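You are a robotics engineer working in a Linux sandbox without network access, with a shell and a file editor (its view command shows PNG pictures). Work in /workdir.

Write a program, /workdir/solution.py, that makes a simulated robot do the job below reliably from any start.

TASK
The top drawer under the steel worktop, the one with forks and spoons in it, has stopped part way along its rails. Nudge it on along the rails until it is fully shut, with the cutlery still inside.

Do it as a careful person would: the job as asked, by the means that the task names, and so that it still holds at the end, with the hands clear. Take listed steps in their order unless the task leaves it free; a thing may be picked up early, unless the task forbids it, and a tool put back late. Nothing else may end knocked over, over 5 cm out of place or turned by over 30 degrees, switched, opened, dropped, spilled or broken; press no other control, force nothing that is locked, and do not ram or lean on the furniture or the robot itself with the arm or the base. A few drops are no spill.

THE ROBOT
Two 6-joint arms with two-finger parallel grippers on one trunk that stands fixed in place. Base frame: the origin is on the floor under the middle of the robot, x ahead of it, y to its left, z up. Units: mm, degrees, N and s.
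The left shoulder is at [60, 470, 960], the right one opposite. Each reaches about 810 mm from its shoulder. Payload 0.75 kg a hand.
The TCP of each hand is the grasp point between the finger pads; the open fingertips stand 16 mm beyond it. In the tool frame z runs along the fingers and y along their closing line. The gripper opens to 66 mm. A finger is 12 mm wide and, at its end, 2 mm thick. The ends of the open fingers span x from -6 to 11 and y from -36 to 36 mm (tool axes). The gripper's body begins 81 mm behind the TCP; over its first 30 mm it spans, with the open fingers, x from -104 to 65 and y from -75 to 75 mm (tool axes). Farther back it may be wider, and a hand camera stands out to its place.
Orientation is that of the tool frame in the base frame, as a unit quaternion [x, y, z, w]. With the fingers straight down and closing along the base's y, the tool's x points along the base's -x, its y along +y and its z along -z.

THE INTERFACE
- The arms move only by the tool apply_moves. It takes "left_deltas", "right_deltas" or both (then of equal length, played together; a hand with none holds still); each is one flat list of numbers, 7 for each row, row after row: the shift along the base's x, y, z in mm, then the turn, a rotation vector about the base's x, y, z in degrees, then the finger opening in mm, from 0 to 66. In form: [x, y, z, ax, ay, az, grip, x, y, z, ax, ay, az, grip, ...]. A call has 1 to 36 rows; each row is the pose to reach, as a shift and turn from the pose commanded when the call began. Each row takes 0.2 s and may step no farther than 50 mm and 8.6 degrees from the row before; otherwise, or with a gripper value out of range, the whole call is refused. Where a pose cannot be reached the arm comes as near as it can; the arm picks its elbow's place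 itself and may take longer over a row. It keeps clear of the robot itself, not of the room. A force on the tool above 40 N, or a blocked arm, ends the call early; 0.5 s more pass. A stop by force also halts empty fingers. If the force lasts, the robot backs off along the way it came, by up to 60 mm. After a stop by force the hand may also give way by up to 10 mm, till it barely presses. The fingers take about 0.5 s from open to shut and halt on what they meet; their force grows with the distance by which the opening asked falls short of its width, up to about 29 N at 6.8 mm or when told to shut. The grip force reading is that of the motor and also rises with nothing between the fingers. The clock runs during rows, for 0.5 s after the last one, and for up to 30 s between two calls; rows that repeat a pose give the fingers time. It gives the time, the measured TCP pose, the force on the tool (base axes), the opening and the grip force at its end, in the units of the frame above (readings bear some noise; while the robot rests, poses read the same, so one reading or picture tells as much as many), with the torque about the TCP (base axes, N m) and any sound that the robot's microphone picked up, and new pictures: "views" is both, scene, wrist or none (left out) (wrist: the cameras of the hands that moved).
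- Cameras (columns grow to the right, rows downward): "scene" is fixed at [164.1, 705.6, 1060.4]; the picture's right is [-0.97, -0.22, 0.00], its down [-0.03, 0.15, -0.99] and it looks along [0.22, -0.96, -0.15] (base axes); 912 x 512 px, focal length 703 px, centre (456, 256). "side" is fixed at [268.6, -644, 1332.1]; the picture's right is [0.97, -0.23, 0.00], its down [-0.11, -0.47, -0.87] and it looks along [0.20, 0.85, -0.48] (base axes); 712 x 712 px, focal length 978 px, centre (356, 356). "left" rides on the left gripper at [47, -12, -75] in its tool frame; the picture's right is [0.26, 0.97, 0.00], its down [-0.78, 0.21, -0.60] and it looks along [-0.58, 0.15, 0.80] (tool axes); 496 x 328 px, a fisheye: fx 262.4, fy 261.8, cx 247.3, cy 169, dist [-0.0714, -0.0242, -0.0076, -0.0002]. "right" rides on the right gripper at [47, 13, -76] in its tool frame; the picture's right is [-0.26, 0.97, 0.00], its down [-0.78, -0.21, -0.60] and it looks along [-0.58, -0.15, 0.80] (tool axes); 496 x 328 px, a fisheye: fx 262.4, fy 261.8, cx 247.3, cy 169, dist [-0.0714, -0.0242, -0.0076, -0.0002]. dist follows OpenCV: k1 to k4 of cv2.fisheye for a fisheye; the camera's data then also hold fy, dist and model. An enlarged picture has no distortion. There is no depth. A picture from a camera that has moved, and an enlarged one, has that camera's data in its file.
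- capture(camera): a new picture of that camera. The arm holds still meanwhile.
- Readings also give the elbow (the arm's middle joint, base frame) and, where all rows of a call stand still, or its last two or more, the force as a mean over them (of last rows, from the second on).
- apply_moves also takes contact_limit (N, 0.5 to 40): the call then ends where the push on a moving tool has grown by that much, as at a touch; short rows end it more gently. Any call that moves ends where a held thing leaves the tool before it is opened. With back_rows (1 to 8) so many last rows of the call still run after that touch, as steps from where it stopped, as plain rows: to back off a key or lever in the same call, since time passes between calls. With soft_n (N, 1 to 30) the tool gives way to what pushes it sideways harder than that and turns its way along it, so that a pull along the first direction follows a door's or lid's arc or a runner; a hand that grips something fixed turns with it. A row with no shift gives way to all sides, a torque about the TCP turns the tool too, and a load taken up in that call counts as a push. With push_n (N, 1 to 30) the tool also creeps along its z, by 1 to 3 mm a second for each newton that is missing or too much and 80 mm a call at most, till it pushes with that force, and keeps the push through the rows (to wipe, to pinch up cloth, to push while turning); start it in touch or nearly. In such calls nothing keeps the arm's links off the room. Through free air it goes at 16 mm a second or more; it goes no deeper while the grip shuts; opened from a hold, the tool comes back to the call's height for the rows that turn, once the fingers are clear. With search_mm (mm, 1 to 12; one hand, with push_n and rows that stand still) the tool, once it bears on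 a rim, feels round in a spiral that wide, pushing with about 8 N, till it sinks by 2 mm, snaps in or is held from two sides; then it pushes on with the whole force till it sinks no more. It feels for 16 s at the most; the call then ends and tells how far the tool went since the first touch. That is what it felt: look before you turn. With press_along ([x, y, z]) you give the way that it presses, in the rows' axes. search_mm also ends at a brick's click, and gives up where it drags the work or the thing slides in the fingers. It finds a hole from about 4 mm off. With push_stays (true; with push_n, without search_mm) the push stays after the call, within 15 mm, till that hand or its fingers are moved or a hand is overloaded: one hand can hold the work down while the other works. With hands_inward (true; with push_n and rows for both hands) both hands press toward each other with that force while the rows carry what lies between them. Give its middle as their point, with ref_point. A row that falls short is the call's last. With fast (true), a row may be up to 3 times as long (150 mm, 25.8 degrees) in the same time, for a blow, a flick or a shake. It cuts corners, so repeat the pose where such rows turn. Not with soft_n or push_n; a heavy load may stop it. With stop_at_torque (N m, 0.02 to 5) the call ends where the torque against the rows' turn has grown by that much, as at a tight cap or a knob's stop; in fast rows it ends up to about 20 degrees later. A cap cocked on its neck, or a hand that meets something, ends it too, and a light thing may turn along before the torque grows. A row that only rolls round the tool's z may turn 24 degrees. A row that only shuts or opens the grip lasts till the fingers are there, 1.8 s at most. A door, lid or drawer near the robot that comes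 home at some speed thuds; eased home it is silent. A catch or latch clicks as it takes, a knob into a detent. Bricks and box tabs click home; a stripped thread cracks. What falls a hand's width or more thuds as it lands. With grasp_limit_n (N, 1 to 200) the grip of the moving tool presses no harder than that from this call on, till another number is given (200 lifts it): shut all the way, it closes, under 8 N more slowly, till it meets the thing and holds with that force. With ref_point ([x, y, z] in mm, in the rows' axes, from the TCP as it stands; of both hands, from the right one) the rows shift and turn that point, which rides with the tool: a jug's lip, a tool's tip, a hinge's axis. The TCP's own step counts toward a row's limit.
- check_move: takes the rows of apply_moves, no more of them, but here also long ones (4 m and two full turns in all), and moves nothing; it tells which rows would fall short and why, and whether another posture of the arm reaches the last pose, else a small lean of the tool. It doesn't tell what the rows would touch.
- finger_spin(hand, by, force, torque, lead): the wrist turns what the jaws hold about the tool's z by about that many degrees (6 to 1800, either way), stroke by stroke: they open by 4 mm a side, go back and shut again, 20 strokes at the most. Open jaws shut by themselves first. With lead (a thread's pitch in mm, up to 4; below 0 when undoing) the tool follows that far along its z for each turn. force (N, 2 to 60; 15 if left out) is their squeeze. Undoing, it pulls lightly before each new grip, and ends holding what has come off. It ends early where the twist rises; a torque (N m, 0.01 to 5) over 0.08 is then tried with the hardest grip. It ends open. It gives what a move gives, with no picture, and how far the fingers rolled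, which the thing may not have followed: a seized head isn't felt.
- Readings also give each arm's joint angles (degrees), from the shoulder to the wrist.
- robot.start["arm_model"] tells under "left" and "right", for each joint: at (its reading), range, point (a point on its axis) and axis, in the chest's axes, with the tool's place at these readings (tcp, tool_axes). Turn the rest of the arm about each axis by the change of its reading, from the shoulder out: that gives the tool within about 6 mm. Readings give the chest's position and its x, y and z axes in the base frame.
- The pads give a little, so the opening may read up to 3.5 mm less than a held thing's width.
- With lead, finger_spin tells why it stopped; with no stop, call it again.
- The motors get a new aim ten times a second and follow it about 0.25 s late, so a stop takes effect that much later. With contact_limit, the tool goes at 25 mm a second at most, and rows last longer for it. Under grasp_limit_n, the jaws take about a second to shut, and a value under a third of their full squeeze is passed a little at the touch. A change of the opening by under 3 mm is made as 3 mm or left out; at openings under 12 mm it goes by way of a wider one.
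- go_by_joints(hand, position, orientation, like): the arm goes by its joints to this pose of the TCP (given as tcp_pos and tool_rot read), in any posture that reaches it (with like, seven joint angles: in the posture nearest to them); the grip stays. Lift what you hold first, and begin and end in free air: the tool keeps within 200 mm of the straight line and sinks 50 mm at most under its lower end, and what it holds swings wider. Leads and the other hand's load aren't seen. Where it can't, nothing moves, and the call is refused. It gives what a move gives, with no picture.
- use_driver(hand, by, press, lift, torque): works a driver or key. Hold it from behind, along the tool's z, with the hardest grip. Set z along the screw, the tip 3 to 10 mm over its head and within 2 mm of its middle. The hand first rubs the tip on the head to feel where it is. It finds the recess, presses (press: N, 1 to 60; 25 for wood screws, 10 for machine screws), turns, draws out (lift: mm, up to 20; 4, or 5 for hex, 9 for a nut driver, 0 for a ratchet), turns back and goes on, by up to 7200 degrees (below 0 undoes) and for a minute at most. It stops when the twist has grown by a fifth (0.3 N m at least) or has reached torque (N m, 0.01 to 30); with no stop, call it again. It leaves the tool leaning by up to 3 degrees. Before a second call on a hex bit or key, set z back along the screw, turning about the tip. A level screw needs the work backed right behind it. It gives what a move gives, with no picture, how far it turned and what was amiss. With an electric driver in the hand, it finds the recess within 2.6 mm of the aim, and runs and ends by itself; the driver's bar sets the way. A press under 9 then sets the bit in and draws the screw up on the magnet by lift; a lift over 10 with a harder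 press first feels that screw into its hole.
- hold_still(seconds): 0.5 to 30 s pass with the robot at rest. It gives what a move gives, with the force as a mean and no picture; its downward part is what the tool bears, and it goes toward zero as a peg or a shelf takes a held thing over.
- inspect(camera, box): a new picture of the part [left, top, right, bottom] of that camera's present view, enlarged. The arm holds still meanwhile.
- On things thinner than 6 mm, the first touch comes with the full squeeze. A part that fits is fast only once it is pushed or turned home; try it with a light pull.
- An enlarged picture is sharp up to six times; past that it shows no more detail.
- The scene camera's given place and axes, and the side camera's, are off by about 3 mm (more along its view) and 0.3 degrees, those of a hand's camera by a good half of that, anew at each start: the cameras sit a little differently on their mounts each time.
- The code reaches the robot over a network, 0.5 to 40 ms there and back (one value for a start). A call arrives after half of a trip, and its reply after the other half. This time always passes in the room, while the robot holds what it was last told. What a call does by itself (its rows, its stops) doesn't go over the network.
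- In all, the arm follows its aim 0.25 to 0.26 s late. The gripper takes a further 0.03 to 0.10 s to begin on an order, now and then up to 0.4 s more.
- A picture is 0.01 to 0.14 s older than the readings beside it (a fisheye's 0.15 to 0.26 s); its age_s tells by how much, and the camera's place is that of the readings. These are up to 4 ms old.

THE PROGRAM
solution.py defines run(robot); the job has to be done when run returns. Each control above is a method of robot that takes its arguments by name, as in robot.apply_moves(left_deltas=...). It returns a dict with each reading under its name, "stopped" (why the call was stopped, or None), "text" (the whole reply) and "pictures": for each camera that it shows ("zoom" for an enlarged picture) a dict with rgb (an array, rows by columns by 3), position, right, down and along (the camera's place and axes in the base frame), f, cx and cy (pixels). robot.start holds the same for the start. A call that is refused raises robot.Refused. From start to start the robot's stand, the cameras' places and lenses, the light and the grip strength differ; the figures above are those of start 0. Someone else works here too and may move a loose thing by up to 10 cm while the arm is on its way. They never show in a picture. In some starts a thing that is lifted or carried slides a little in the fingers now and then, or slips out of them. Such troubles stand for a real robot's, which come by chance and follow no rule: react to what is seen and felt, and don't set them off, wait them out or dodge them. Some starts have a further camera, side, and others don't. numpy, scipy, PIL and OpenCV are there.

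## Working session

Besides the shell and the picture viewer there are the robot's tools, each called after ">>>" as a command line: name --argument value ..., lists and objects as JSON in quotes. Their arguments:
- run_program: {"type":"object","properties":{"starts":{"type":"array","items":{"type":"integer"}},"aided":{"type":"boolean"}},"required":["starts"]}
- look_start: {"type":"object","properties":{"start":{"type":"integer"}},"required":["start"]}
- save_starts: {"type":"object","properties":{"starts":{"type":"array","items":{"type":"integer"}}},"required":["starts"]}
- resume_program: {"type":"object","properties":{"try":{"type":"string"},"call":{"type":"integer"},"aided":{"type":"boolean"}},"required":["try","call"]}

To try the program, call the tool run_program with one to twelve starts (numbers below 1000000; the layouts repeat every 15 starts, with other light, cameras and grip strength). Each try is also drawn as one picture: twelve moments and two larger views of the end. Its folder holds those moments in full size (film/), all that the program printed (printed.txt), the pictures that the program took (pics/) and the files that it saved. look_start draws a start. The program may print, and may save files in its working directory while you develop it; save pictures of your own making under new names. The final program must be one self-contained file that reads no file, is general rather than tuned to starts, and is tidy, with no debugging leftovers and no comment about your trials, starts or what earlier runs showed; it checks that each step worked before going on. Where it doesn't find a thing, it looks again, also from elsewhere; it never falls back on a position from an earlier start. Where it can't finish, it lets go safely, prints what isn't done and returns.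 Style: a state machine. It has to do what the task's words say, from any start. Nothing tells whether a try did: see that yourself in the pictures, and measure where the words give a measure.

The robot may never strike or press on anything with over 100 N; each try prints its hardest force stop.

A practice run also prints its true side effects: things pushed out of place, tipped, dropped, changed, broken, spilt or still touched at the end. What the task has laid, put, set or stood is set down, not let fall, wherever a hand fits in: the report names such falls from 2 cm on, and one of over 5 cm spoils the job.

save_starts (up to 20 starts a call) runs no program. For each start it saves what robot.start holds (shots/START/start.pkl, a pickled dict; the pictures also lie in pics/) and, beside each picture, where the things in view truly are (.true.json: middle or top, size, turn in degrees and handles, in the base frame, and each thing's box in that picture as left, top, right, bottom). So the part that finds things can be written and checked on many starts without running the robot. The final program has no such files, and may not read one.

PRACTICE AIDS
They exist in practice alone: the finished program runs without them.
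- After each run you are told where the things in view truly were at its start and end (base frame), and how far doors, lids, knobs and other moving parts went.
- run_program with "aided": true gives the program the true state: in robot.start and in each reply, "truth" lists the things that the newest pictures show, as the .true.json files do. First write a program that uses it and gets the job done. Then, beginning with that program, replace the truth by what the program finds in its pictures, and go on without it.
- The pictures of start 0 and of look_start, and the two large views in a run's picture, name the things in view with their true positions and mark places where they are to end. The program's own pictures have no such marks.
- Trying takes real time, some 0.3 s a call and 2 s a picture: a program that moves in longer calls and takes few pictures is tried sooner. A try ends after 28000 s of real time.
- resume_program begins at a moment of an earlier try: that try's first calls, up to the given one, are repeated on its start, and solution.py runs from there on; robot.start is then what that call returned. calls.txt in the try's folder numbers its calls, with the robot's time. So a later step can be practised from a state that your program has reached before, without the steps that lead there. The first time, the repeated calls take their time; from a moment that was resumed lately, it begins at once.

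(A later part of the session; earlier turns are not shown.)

>>> run_program --starts '[11,987654,5,6,19,8,16,17]'

```text
start 11: the program ran to its end; ended at 52 s after 36 calls; force stops 0; side effects: none; picture: runs/006_start11/film.png
truly, at the start (base frame, mm): top island drawer middle [540.0, 37.0, 775.0], slid to 200.0 (shut 0.0, open 475.0); right burner knob middle [585.0, -175.0, 926.0], turned to 0.0 degrees (shut 0.0, open 180.0); fork middle [480.0, 187.0, 767.0], turned -2.0 degrees; fork middle [484.0, 147.0, 767.0], turned -1.0 degrees; fork middle [488.0, 107.0, 767.0], turned 0.0 degrees; fork middle [492.0, 67.0, 767.0], turned 1.0 degrees; serving plate middle [660.0, 335.0, 922.0], turned -90.0 degrees; spoon middle [485.0, -103.0, 765.0], turned -1.0 degrees; peppered tuna plate middle [665.0, 35.0, 922.0], turned -70.0 degrees; spoon middle [485.0, -48.0, 765.0], turned 0.0 degrees; tuna steak middle [671.0, 35.0, 928.0]; spoon middle [485.0, 7.0, 765.0], turned 1.0 degrees; left burner knob middle [705.0, -175.0, 926.0], turned to 0.0 degrees (shut 0.0, open 180.0); burner grate middle [643.0, -387.0, 920.0], turned -89.0 degrees; drip bowl middle [643.0, -387.0, 893.0], turned -90.0 degrees; oven mode dial middle [530.0, -349.0, 726.0], turned to 0.0 degrees (shut 0.0, open 270.0)
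truly, at the end (base frame, mm): top island drawer middle [740.0, 37.0, 775.0], slid to -0.0 (shut 0.0, open 475.0); right burner knob middle [585.0, -175.0, 926.0], turned to 0.0 degrees (shut 0.0, open 180.0); serving plate middle [660.0, 335.0, 922.0], turned -90.0 degrees; peppered tuna plate middle [665.0, 35.0, 922.0], turned -70.0 degrees; tuna steak middle [671.0, 35.0, 928.0]; left burner knob middle [705.0, -175.0, 926.0], turned to 0.0 degrees (shut 0.0, open 180.0); oven mode dial middle [530.0, -349.0, 726.0], turned to 0.0 degrees (shut 0.0, open 270.0); burner grate middle [643.0, -387.0, 920.0], turned -89.0 degrees; fork middle [689.0, 186.0, 767.0], turned -2.0 degrees; drip bowl middle [643.0, -387.0, 893.0], turned -90.0 degrees; fork middle [693.0, 146.0, 767.0], turned -1.0 degrees
truly, parts that move: top island drawer slides from 0 (shut) to 475 (open) mm: 200 at the start, 0 to 200 on the way, -0 at the end; right burner knob turns from 0 (shut) to 180 (open) degrees: 0 at the start, 0 to 0 on the way, 0 at the end; left burner knob turns from 0 (shut) to 180 (open) degrees: 0 at the start, 0 to 0 on the way, 0 at the end; oven mode dial turns from 0 (shut) to 270 (open) degrees: 0 at the start, 0 to 0 on the way, 0 at the end; second island drawer slides from 0 (shut) to 475 (open) mm: 0 at the start, 0 to 0 on the way, 0 at the end; pilot igniter button slides from 0 (shut) to 5 (open) mm: -0 at the start, -0 to -0 on the way, -0 at the end
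MODE noside
The drawer is open by 197 mm; its face belongs at [533.0, 50.0, 797.0], heading 0.1.
The right hand feels the stop, after a click.
The cameras measure an opening of -1.0 mm.
Done: the drawer is shut and the hands are clear.

start 987654: the program ran to its end; ended at 40 s after 25 calls; force stops 0; side effects: none; picture: runs/006_start987654/film.png
truly, at the start (base frame, mm): top island drawer middle [590.0, 37.0, 775.0], slid to 200.0 (shut 0.0, open 475.0); fork middle [530.0, 187.0, 767.0], turned -2.0 degrees; right burner knob middle [635.0, -175.0, 926.0], turned to 0.0 degrees (shut 0.0, open 180.0); fork middle [534.0, 147.0, 767.0], turned -1.0 degrees; spoon middle [535.0, -103.0, 765.0], turned -1.0 degrees; spoon middle [535.0, -48.0, 765.0], turned 0.0 degrees; spoon middle [535.0, 7.0, 765.0], turned 1.0 degrees; fork middle [538.0, 107.0, 767.0], turned 0.0 degrees; serving plate middle [710.0, 335.0, 922.0], turned -90.0 degrees; fork middle [542.0, 67.0, 767.0], turned 1.0 degrees; peppered tuna plate middle [715.0, 35.0, 922.0], turned -70.0 degrees; tuna steak middle [721.0, 35.0, 928.0]; left burner knob middle [755.0, -175.0, 926.0], turned to 0.0 degrees (shut 0.0, open 180.0); oven mode dial middle [580.0, -349.0, 726.0], turned to 0.0 degrees (shut 0.0, open 270.0)
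truly, at the end (base frame, mm): top island drawer middle [790.0, 37.0, 775.0], slid to -0.0 (shut 0.0, open 475.0); right burner knob middle [635.0, -175.0, 926.0], turned to 0.0 degrees (shut 0.0, open 180.0); serving plate middle [710.0, 335.0, 922.0], turned -90.0 degrees; peppered tuna plate middle [715.0, 35.0, 922.0], turned -70.0 degrees; tuna steak middle [721.0, 35.0, 928.0]; fork middle [737.0, 187.0, 767.0], turned -2.0 degrees; left burner knob middle [755.0, -175.0, 926.0], turned to 0.0 degrees (shut 0.0, open 180.0); fork middle [741.0, 147.0, 767.0], turned -1.0 degrees; oven mode dial middle [580.0, -349.0, 726.0], turned to 0.0 degrees (shut 0.0, open 270.0); fork middle [745.0, 107.0, 767.0], turned 0.0 degrees
truly, parts that move: top island drawer slides from 0 (shut) to 475 (open) mm: 200 at the start, 0 to 200 on the way, -0 at the end; right burner knob turns from 0 (shut) to 180 (open) degrees: 0 at the start, 0 to 0 on the way, 0 at the end; left burner knob turns from 0 (shut) to 180 (open) degrees: 0 at the start, 0 to 0 on the way, 0 at the end; oven mode dial turns from 0 (shut) to 270 (open) degrees: 0 at the start, 0 to 0 on the way, 0 at the end; second island drawer slides from 0 (shut) to 475 (open) mm: 0 at the start, 0 to 0 on the way, 0 at the end; pan cupboard door turns from 0 (shut) to 108 (open) degrees: 0 at the start, 0 to 0 on the way, 0 at the end; third island drawer slides from 0 (shut) to 475 (open) mm: 0 at the start, 0 to 0 on the way, 0 at the end
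MODE noside
The drawer is open by 203 mm; its face belongs at [594.0, 37.0, 786.0], heading -0.3.
The left hand feels the stop, after a click.
The cameras measure an opening of 0.0 mm.
Done: the drawer is shut and the hands are clear.

start 5: the program ran to its end; ended at 48 s after 30 calls; force stops 0; side effects: none; picture: runs/006_start5/film.png
truly, at the start (base frame, mm): top island drawer middle [540.0, 37.0, 775.0], slid to 200.0 (shut 0.0, open 475.0); right burner knob middle [585.0, -175.0, 926.0], turned to 0.0 degrees (shut 0.0, open 180.0); fork middle [480.0, 187.0, 767.0], turned -2.0 degrees; fork middle [484.0, 147.0, 767.0], turned -1.0 degrees; fork middle [488.0, 107.0, 767.0], turned 0.0 degrees; spoon middle [485.0, -103.0, 765.0], turned -1.0 degrees; fork middle [492.0, 67.0, 767.0], turned 1.0 degrees; spoon middle [485.0, -48.0, 765.0], turned 0.0 degrees; serving plate middle [660.0, 335.0, 922.0], turned -90.0 degrees; spoon middle [485.0, 7.0, 765.0], turned 1.0 degrees; peppered tuna plate middle [665.0, 35.0, 922.0], turned -70.0 degrees; tuna steak middle [671.0, 35.0, 928.0]; left burner knob middle [705.0, -175.0, 926.0], turned to 0.0 degrees (shut 0.0, open 180.0); oven mode dial middle [530.0, -349.0, 726.0], turned to 0.0 degrees (shut 0.0, open 270.0); burner grate middle [643.0, -387.0, 920.0], turned -89.0 degrees; drip bowl middle [643.0, -387.0, 893.0], turned -90.0 degrees
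truly, at the end (base frame, mm): top island drawer middle [740.0, 37.0, 775.0], slid to -0.0 (shut 0.0, open 475.0); right burner knob middle [585.0, -175.0, 926.0], turned to 0.0 degrees (shut 0.0, open 180.0); serving plate middle [660.0, 335.0, 922.0], turned -90.0 degrees; peppered tuna plate middle [665.0, 35.0, 922.0], turned -70.0 degrees; tuna steak middle [671.0, 35.0, 928.0]; fork middle [689.0, 186.0, 767.0], turned -2.0 degrees; fork middle [693.0, 147.0, 767.0], turned -1.0 degrees
truly, parts that move: top island drawer slides from 0 (shut) to 475 (open) mm: 200 at the start, 0 to 200 on the way, -0 at the end; right burner knob turns from 0 (shut) to 180 (open) degrees: 0 at the start, 0 to 0 on the way, 0 at the end; left burner knob turns from 0 (shut) to 180 (open) degrees: 0 at the start, 0 to 0 on the way, 0 at the end; oven mode dial turns from 0 (shut) to 270 (open) degrees: 0 at the start, 0 to 0 on the way, 0 at the end; second island drawer slides from 0 (shut) to 475 (open) mm: 0 at the start, 0 to 0 on the way, 0 at the end; pan cupboard door turns from 0 (shut) to 108 (open) degrees: 0 at the start, 0 to 0 on the way, 0 at the end; third island drawer slides from 0 (shut) to 475 (open) mm: 0 at the start, 0 to 0 on the way, 0 at the end
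MODE blind
Setback: the pictures don't show the drawer clearly.
The drawer is open by 199 mm; its face belongs at [531.0, 35.0, 792.0], heading 0.6.
The left hand feels the stop, after a click.
The cameras measure an opening of -0.4 mm.
Done: the drawer is shut and the hands are clear.

start 6: the program ran to its end; ended at 62 s after 43 calls; force stops 0; side effects: none; picture: runs/006_start6/film.png
truly, at the start (base frame, mm): top island drawer middle [590.0, 37.0, 775.0], slid to 200.0 (shut 0.0, open 475.0); fork middle [530.0, 187.0, 767.0], turned -2.0 degrees; fork middle [534.0, 147.0, 767.0], turned -1.0 degrees; fork middle [538.0, 107.0, 767.0], turned 0.0 degrees; fork middle [542.0, 67.0, 767.0], turned 1.0 degrees; right burner knob middle [635.0, -175.0, 926.0], turned to 0.0 degrees (shut 0.0, open 180.0); spoon middle [535.0, 7.0, 765.0], turned 1.0 degrees; spoon middle [535.0, -103.0, 765.0], turned -1.0 degrees; spoon middle [535.0, -48.0, 765.0], turned 0.0 degrees; peppered tuna plate middle [715.0, 35.0, 922.0], turned -70.0 degrees; tuna steak middle [721.0, 35.0, 928.0]; serving plate middle [710.0, 335.0, 922.0], turned -90.0 degrees; left burner knob middle [755.0, -175.0, 926.0], turned to 0.0 degrees (shut 0.0, open 180.0); oven mode dial middle [580.0, -349.0, 726.0], turned to 0.0 degrees (shut 0.0, open 270.0)
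truly, at the end (base frame, mm): top island drawer middle [790.0, 37.0, 775.0], slid to -0.0 (shut 0.0, open 475.0); right burner knob middle [635.0, -175.0, 926.0], turned to 0.0 degrees (shut 0.0, open 180.0); peppered tuna plate middle [715.0, 35.0, 922.0], turned -70.0 degrees; oven mode dial middle [580.0, -349.0, 726.0], turned to 0.0 degrees (shut 0.0, open 270.0); tuna steak middle [721.0, 35.0, 928.0]; left burner knob middle [755.0, -175.0, 926.0], turned to 0.0 degrees (shut 0.0, open 180.0); burner grate middle [693.0, -387.0, 920.0], turned -89.0 degrees; drip bowl middle [693.0, -387.0, 893.0], turned -90.0 degrees
truly, parts that move: top island drawer slides from 0 (shut) to 475 (open) mm: 200 at the start, 0 to 200 on the way, -0 at the end; right burner knob turns from 0 (shut) to 180 (open) degrees: 0 at the start, 0 to 0 on the way, 0 at the end; left burner knob turns from 0 (shut) to 180 (open) degrees: 0 at the start, 0 to 0 on the way, 0 at the end; oven mode dial turns from 0 (shut) to 270 (open) degrees: 0 at the start, 0 to 0 on the way, 0 at the end; pilot igniter button slides from 0 (shut) to 5 (open) mm: -0 at the start, -0 to -0 on the way, -0 at the end; second island drawer slides from 0 (shut) to 475 (open) mm: 0 at the start, 0 to 0 on the way, 0 at the end
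MODE blind
Setback: the pictures don't show the drawer clearly.
The drawer is open by 198 mm; its face belongs at [577.0, 22.0, 796.0], heading -1.9.
The right hand feels the stop, after a click.
The cameras measure an opening of 0.5 mm.
Done: the drawer is shut and the hands are clear.

start 19: the program ran to its end; ended at 46 s after 28 calls; force stops 0; side effects: none; picture: runs/006_start19/film.png
truly, at the start (base frame, mm): top island drawer middle [540.0, -13.0, 775.0], slid to 200.0 (shut 0.0, open 475.0); right burner knob middle [585.0, -225.0, 926.0], turned to 0.0 degrees (shut 0.0, open 180.0); fork middle [480.0, 137.0, 767.0], turned -2.0 degrees; spoon middle [485.0, -98.0, 765.0], turned 0.0 degrees; fork middle [484.0, 97.0, 767.0], turned -1.0 degrees; spoon middle [485.0, -153.0, 765.0], turned -1.0 degrees; fork middle [488.0, 57.0, 767.0], turned 0.0 degrees; spoon middle [485.0, -43.0, 765.0], turned 1.0 degrees; fork middle [492.0, 17.0, 767.0], turned 1.0 degrees; peppered tuna plate middle [665.0, -15.0, 922.0], turned -70.0 degrees; tuna steak middle [671.0, -15.0, 928.0]
truly, at the end (base frame, mm): top island drawer middle [740.0, -13.0, 775.0], slid to -0.0 (shut 0.0, open 475.0); right burner knob middle [585.0, -225.0, 926.0], turned to 0.0 degrees (shut 0.0, open 180.0); oven mode dial middle [530.0, -399.0, 726.0], turned to 0.0 degrees (shut 0.0, open 270.0); peppered tuna plate middle [665.0, -15.0, 922.0], turned -70.0 degrees; left burner knob middle [705.0, -225.0, 926.0], turned to 0.0 degrees (shut 0.0, open 180.0); tuna steak middle [671.0, -15.0, 928.0]; burner grate middle [643.0, -437.0, 920.0], turned -89.0 degrees; drip bowl middle [643.0, -437.0, 893.0], turned -90.0 degrees; spoon middle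 [688.0, -153.0, 765.0], turned -1.0 degrees; spoon middle [688.0, -98.0, 765.0], turned 0.0 degrees
truly, parts that move: top island drawer slides from 0 (shut) to 475 (open) mm: 200 at the start, 0 to 200 on the way, -0 at the end; right burner knob turns from 0 (shut) to 180 (open) degrees: 0 at the start, 0 to 0 on the way, 0 at the end; oven mode dial turns from 0 (shut) to 270 (open) degrees: 0 at the start, 0 to 0 on the way, 0 at the end; left burner knob turns from 0 (shut) to 180 (open) degrees: 0 at the start, 0 to 0 on the way, 0 at the end; pilot igniter button slides from 0 (shut) to 5 (open) mm: -0 at the start, -0 to -0 on the way, -0 at the end; second island drawer slides from 0 (shut) to 475 (open) mm: 0 at the start, 0 to 0 on the way, 0 at the end
MODE blind
Setback: the pictures don't show the drawer clearly.
The drawer is open by 200 mm; its face belongs at [529.0, -8.0, 790.0], heading 0.9.
The right hand feels the stop, after a click.
The cameras measure an opening of -1.1 mm.
Done: the drawer is shut and the hands are clear.

start 8: the program ran to its end; ended at 64 s after 43 calls; force stops 0; side effects: none; picture: runs/006_start8/film.png
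truly, at the start (base frame, mm): top island drawer middle [540.0, 37.0, 775.0], slid to 200.0 (shut 0.0, open 475.0); fork middle [480.0, 187.0, 767.0], turned -2.0 degrees; fork middle [484.0, 147.0, 767.0], turned -1.0 degrees; fork middle [488.0, 107.0, 767.0], turned 0.0 degrees; right burner knob middle [585.0, -175.0, 926.0], turned to 0.0 degrees (shut 0.0, open 180.0); fork middle [492.0, 67.0, 767.0], turned 1.0 degrees; spoon middle [485.0, 7.0, 765.0], turned 1.0 degrees; serving plate middle [660.0, 335.0, 922.0], turned -90.0 degrees; spoon middle [485.0, -103.0, 765.0], turned -1.0 degrees; peppered tuna plate middle [665.0, 35.0, 922.0], turned -70.0 degrees; tuna steak middle [671.0, 35.0, 928.0]; spoon middle [485.0, -48.0, 765.0], turned 0.0 degrees; left burner knob middle [705.0, -175.0, 926.0], turned to 0.0 degrees (shut 0.0, open 180.0); burner grate middle [643.0, -387.0, 920.0], turned -89.0 degrees; oven mode dial middle [530.0, -349.0, 726.0], turned to 0.0 degrees (shut 0.0, open 270.0); drip bowl middle [643.0, -387.0, 893.0], turned -90.0 degrees
truly, at the end (base frame, mm): top island drawer middle [740.0, 37.0, 775.0], slid to -0.0 (shut 0.0, open 475.0); right burner knob middle [585.0, -175.0, 926.0], turned to 0.0 degrees (shut 0.0, open 180.0); serving plate middle [660.0, 335.0, 922.0], turned -90.0 degrees; peppered tuna plate middle [665.0, 35.0, 922.0], turned -70.0 degrees; tuna steak middle [671.0, 35.0, 928.0]; left burner knob middle [705.0, -175.0, 926.0], turned to 0.0 degrees (shut 0.0, open 180.0); burner grate middle [643.0, -387.0, 920.0], turned -89.0 degrees; oven mode dial middle [530.0, -349.0, 726.0], turned to 0.0 degrees (shut 0.0, open 270.0); drip bowl middle [643.0, -387.0, 893.0], turned -90.0 degrees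; fork middle [687.0, 187.0, 767.0], turned -2.0 degrees; fork middle [691.0, 147.0, 767.0], turned -1.0 degrees; fork middle [695.0, 107.0, 767.0], turned 0.0 degrees
truly, parts that move: top island drawer slides from 0 (shut) to 475 (open) mm: 200 at the start, 0 to 200 on the way, -0 at the end; right burner knob turns from 0 (shut) to 180 (open) degrees: 0 at the start, 0 to 0 on the way, 0 at the end; left burner knob turns from 0 (shut) to 180 (open) degrees: 0 at the start, 0 to 0 on the way, 0 at the end; oven mode dial turns from 0 (shut) to 270 (open) degrees: 0 at the start, 0 to 0 on the way, 0 at the end; second island drawer slides from 0 (shut) to 475 (open) mm: 0 at the start, 0 to 0 on the way, 0 at the end; pan cupboard door turns from 0 (shut) to 108 (open) degrees: 0 at the start, 0 to 0 on the way, 0 at the end; third island drawer slides from 0 (shut) to 475 (open) mm: 0 at the start, 0 to 0 on the way, 0 at the end
MODE half
The drawer is open by 199 mm; its face belongs at [533.0, 35.0, 790.0], heading -0.1.
The cameras measure an opening of 82.5 mm.
Setback: it is still open by 82 mm.
The left hand feels the stop, after a click.
The cameras measure an opening of -0.5 mm.
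Done: the drawer is shut and the hands are clear.

start 16: the program ran to its end; ended at 48 s after 26 calls; force stops 0; side effects: none; picture: runs/006_start16/film.png
truly, at the start (base frame, mm): top island drawer middle [540.0, -13.0, 775.0], slid to 200.0 (shut 0.0, open 475.0); right burner knob middle [585.0, -225.0, 926.0], turned to 0.0 degrees (shut 0.0, open 180.0); spoon middle [485.0, -153.0, 765.0], turned -1.0 degrees; spoon middle [485.0, -98.0, 765.0], turned 0.0 degrees; spoon middle [485.0, -43.0, 765.0], turned 1.0 degrees; left burner knob middle [705.0, -225.0, 926.0], turned to 0.0 degrees (shut 0.0, open 180.0); fork middle [484.0, 97.0, 767.0], turned -1.0 degrees; fork middle [480.0, 137.0, 767.0], turned -2.0 degrees; peppered tuna plate middle [665.0, -15.0, 922.0], turned -70.0 degrees; burner grate middle [643.0, -437.0, 920.0], turned -89.0 degrees; tuna steak middle [671.0, -15.0, 928.0]; fork middle [488.0, 57.0, 767.0], turned 0.0 degrees; fork middle [492.0, 17.0, 767.0], turned 1.0 degrees; drip bowl middle [643.0, -437.0, 893.0], turned -90.0 degrees; oven mode dial middle [530.0, -399.0, 726.0], turned to 0.0 degrees (shut 0.0, open 270.0); chopstick middle [716.0, -142.0, 759.0], turned 1.0 degrees
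truly, at the end (base frame, mm): top island drawer middle [740.0, -13.0, 775.0], slid to -0.0 (shut 0.0, open 475.0); right burner knob middle [585.0, -225.0, 926.0], turned to 0.0 degrees (shut 0.0, open 180.0); peppered tuna plate middle [665.0, -15.0, 922.0], turned -70.0 degrees; tuna steak middle [671.0, -15.0, 928.0]; left burner knob middle [705.0, -225.0, 926.0], turned to 0.0 degrees (shut 0.0, open 180.0); oven mode dial middle [530.0, -399.0, 726.0], turned to 0.0 degrees (shut 0.0, open 270.0); burner grate middle [643.0, -437.0, 920.0], turned -89.0 degrees; drip bowl middle [643.0, -437.0, 893.0], turned -90.0 degrees; spoon middle [691.0, -153.0, 765.0], turned -1.0 degrees; serving plate middle [660.0, 285.0, 922.0], turned -90.0 degrees
truly, parts that move: top island drawer slides from 0 (shut) to 475 (open) mm: 200 at the start, 0 to 200 on the way, -0 at the end; right burner knob turns from 0 (shut) to 180 (open) degrees: 0 at the start, 0 to 0 on the way, 0 at the end; left burner knob turns from 0 (shut) to 180 (open) degrees: 0 at the start, 0 to 0 on the way, 0 at the end; oven mode dial turns from 0 (shut) to 270 (open) degrees: 0 at the start, 0 to 0 on the way, 0 at the end; pilot igniter button slides from 0 (shut) to 5 (open) mm: -0 at the start, -0 to -0 on the way, -0 at the end; second island drawer slides from 0 (shut) to 475 (open) mm: 0 at the start, 0 to 0 on the way, 0 at the end
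MODE stops
The drawer is open by 200 mm; its face belongs at [537.0, -13.0, 793.0], heading -0.0.
The right hand feels the stop, after a click.
The cameras measure an opening of -1.5 mm.
Done: the drawer is shut and the hands are clear.

start 17: the program ran to its end; ended at 55 s after 41 calls; force stops 1, the hardest at 40 N; side effects: none; picture: runs/006_start17/film.png
truly, at the start (base frame, mm): top island drawer middle [540.0, 37.0, 775.0], slid to 200.0 (shut 0.0, open 475.0); right burner knob middle [585.0, -175.0, 926.0], turned to 0.0 degrees (shut 0.0, open 180.0); spoon middle [485.0, -103.0, 765.0], turned -1.0 degrees; spoon middle [485.0, -48.0, 765.0], turned 0.0 degrees; spoon middle [485.0, 7.0, 765.0], turned 1.0 degrees; fork middle [492.0, 67.0, 767.0], turned 1.0 degrees; fork middle [480.0, 187.0, 767.0], turned -2.0 degrees; fork middle [484.0, 147.0, 767.0], turned -1.0 degrees; peppered tuna plate middle [665.0, 35.0, 922.0], turned -70.0 degrees; fork middle [488.0, 107.0, 767.0], turned 0.0 degrees; tuna steak middle [671.0, 35.0, 928.0]; left burner knob middle [705.0, -175.0, 926.0], turned to 0.0 degrees (shut 0.0, open 180.0); serving plate middle [660.0, 335.0, 922.0], turned -90.0 degrees; oven mode dial middle [530.0, -349.0, 726.0], turned to 0.0 degrees (shut 0.0, open 270.0); burner grate middle [643.0, -387.0, 920.0], turned -89.0 degrees; drip bowl middle [643.0, -387.0, 893.0], turned -90.0 degrees
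truly, at the end (base frame, mm): top island drawer middle [740.0, 37.0, 775.0], slid to -0.0 (shut 0.0, open 475.0); right burner knob middle [585.0, -175.0, 926.0], turned to 0.0 degrees (shut 0.0, open 180.0); peppered tuna plate middle [665.0, 35.0, 922.0], turned -70.0 degrees; tuna steak middle [671.0, 35.0, 928.0]; oven mode dial middle [530.0, -349.0, 726.0], turned to 0.0 degrees (shut 0.0, open 270.0); left burner knob middle [705.0, -175.0, 926.0], turned to 0.0 degrees (shut 0.0, open 180.0); serving plate middle [660.0, 335.0, 922.0], turned -90.0 degrees; burner grate middle [643.0, -387.0, 920.0], turned -89.0 degrees; drip bowl middle [643.0, -387.0, 893.0], turned -90.0 degrees
truly, parts that move: top island drawer slides from 0 (shut) to 475 (open) mm: 200 at the start, 0 to 200 on the way, -0 at the end; right burner knob turns from 0 (shut) to 180 (open) degrees: 0 at the start, 0 to 0 on the way, 0 at the end; left burner knob turns from 0 (shut) to 180 (open) degrees: 0 at the start, 0 to 0 on the way, 0 at the end; oven mode dial turns from 0 (shut) to 270 (open) degrees: 0 at the start, 0 to 0 on the way, 0 at the end; second island drawer slides from 0 (shut) to 475 (open) mm: 0 at the start, 0 to 0 on the way, 0 at the end; pilot igniter button slides from 0 (shut) to 5 (open) mm: -0 at the start, -0 to -0 on the way, -0 at the end
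MODE deaf
The drawer is open by 200 mm; its face belongs at [531.0, 39.0, 790.0], heading 0.2.
The right hand feels the stop, without a click.
The cameras measure an opening of -2.0 mm.
Done: the drawer is shut and the hands are clear.
```

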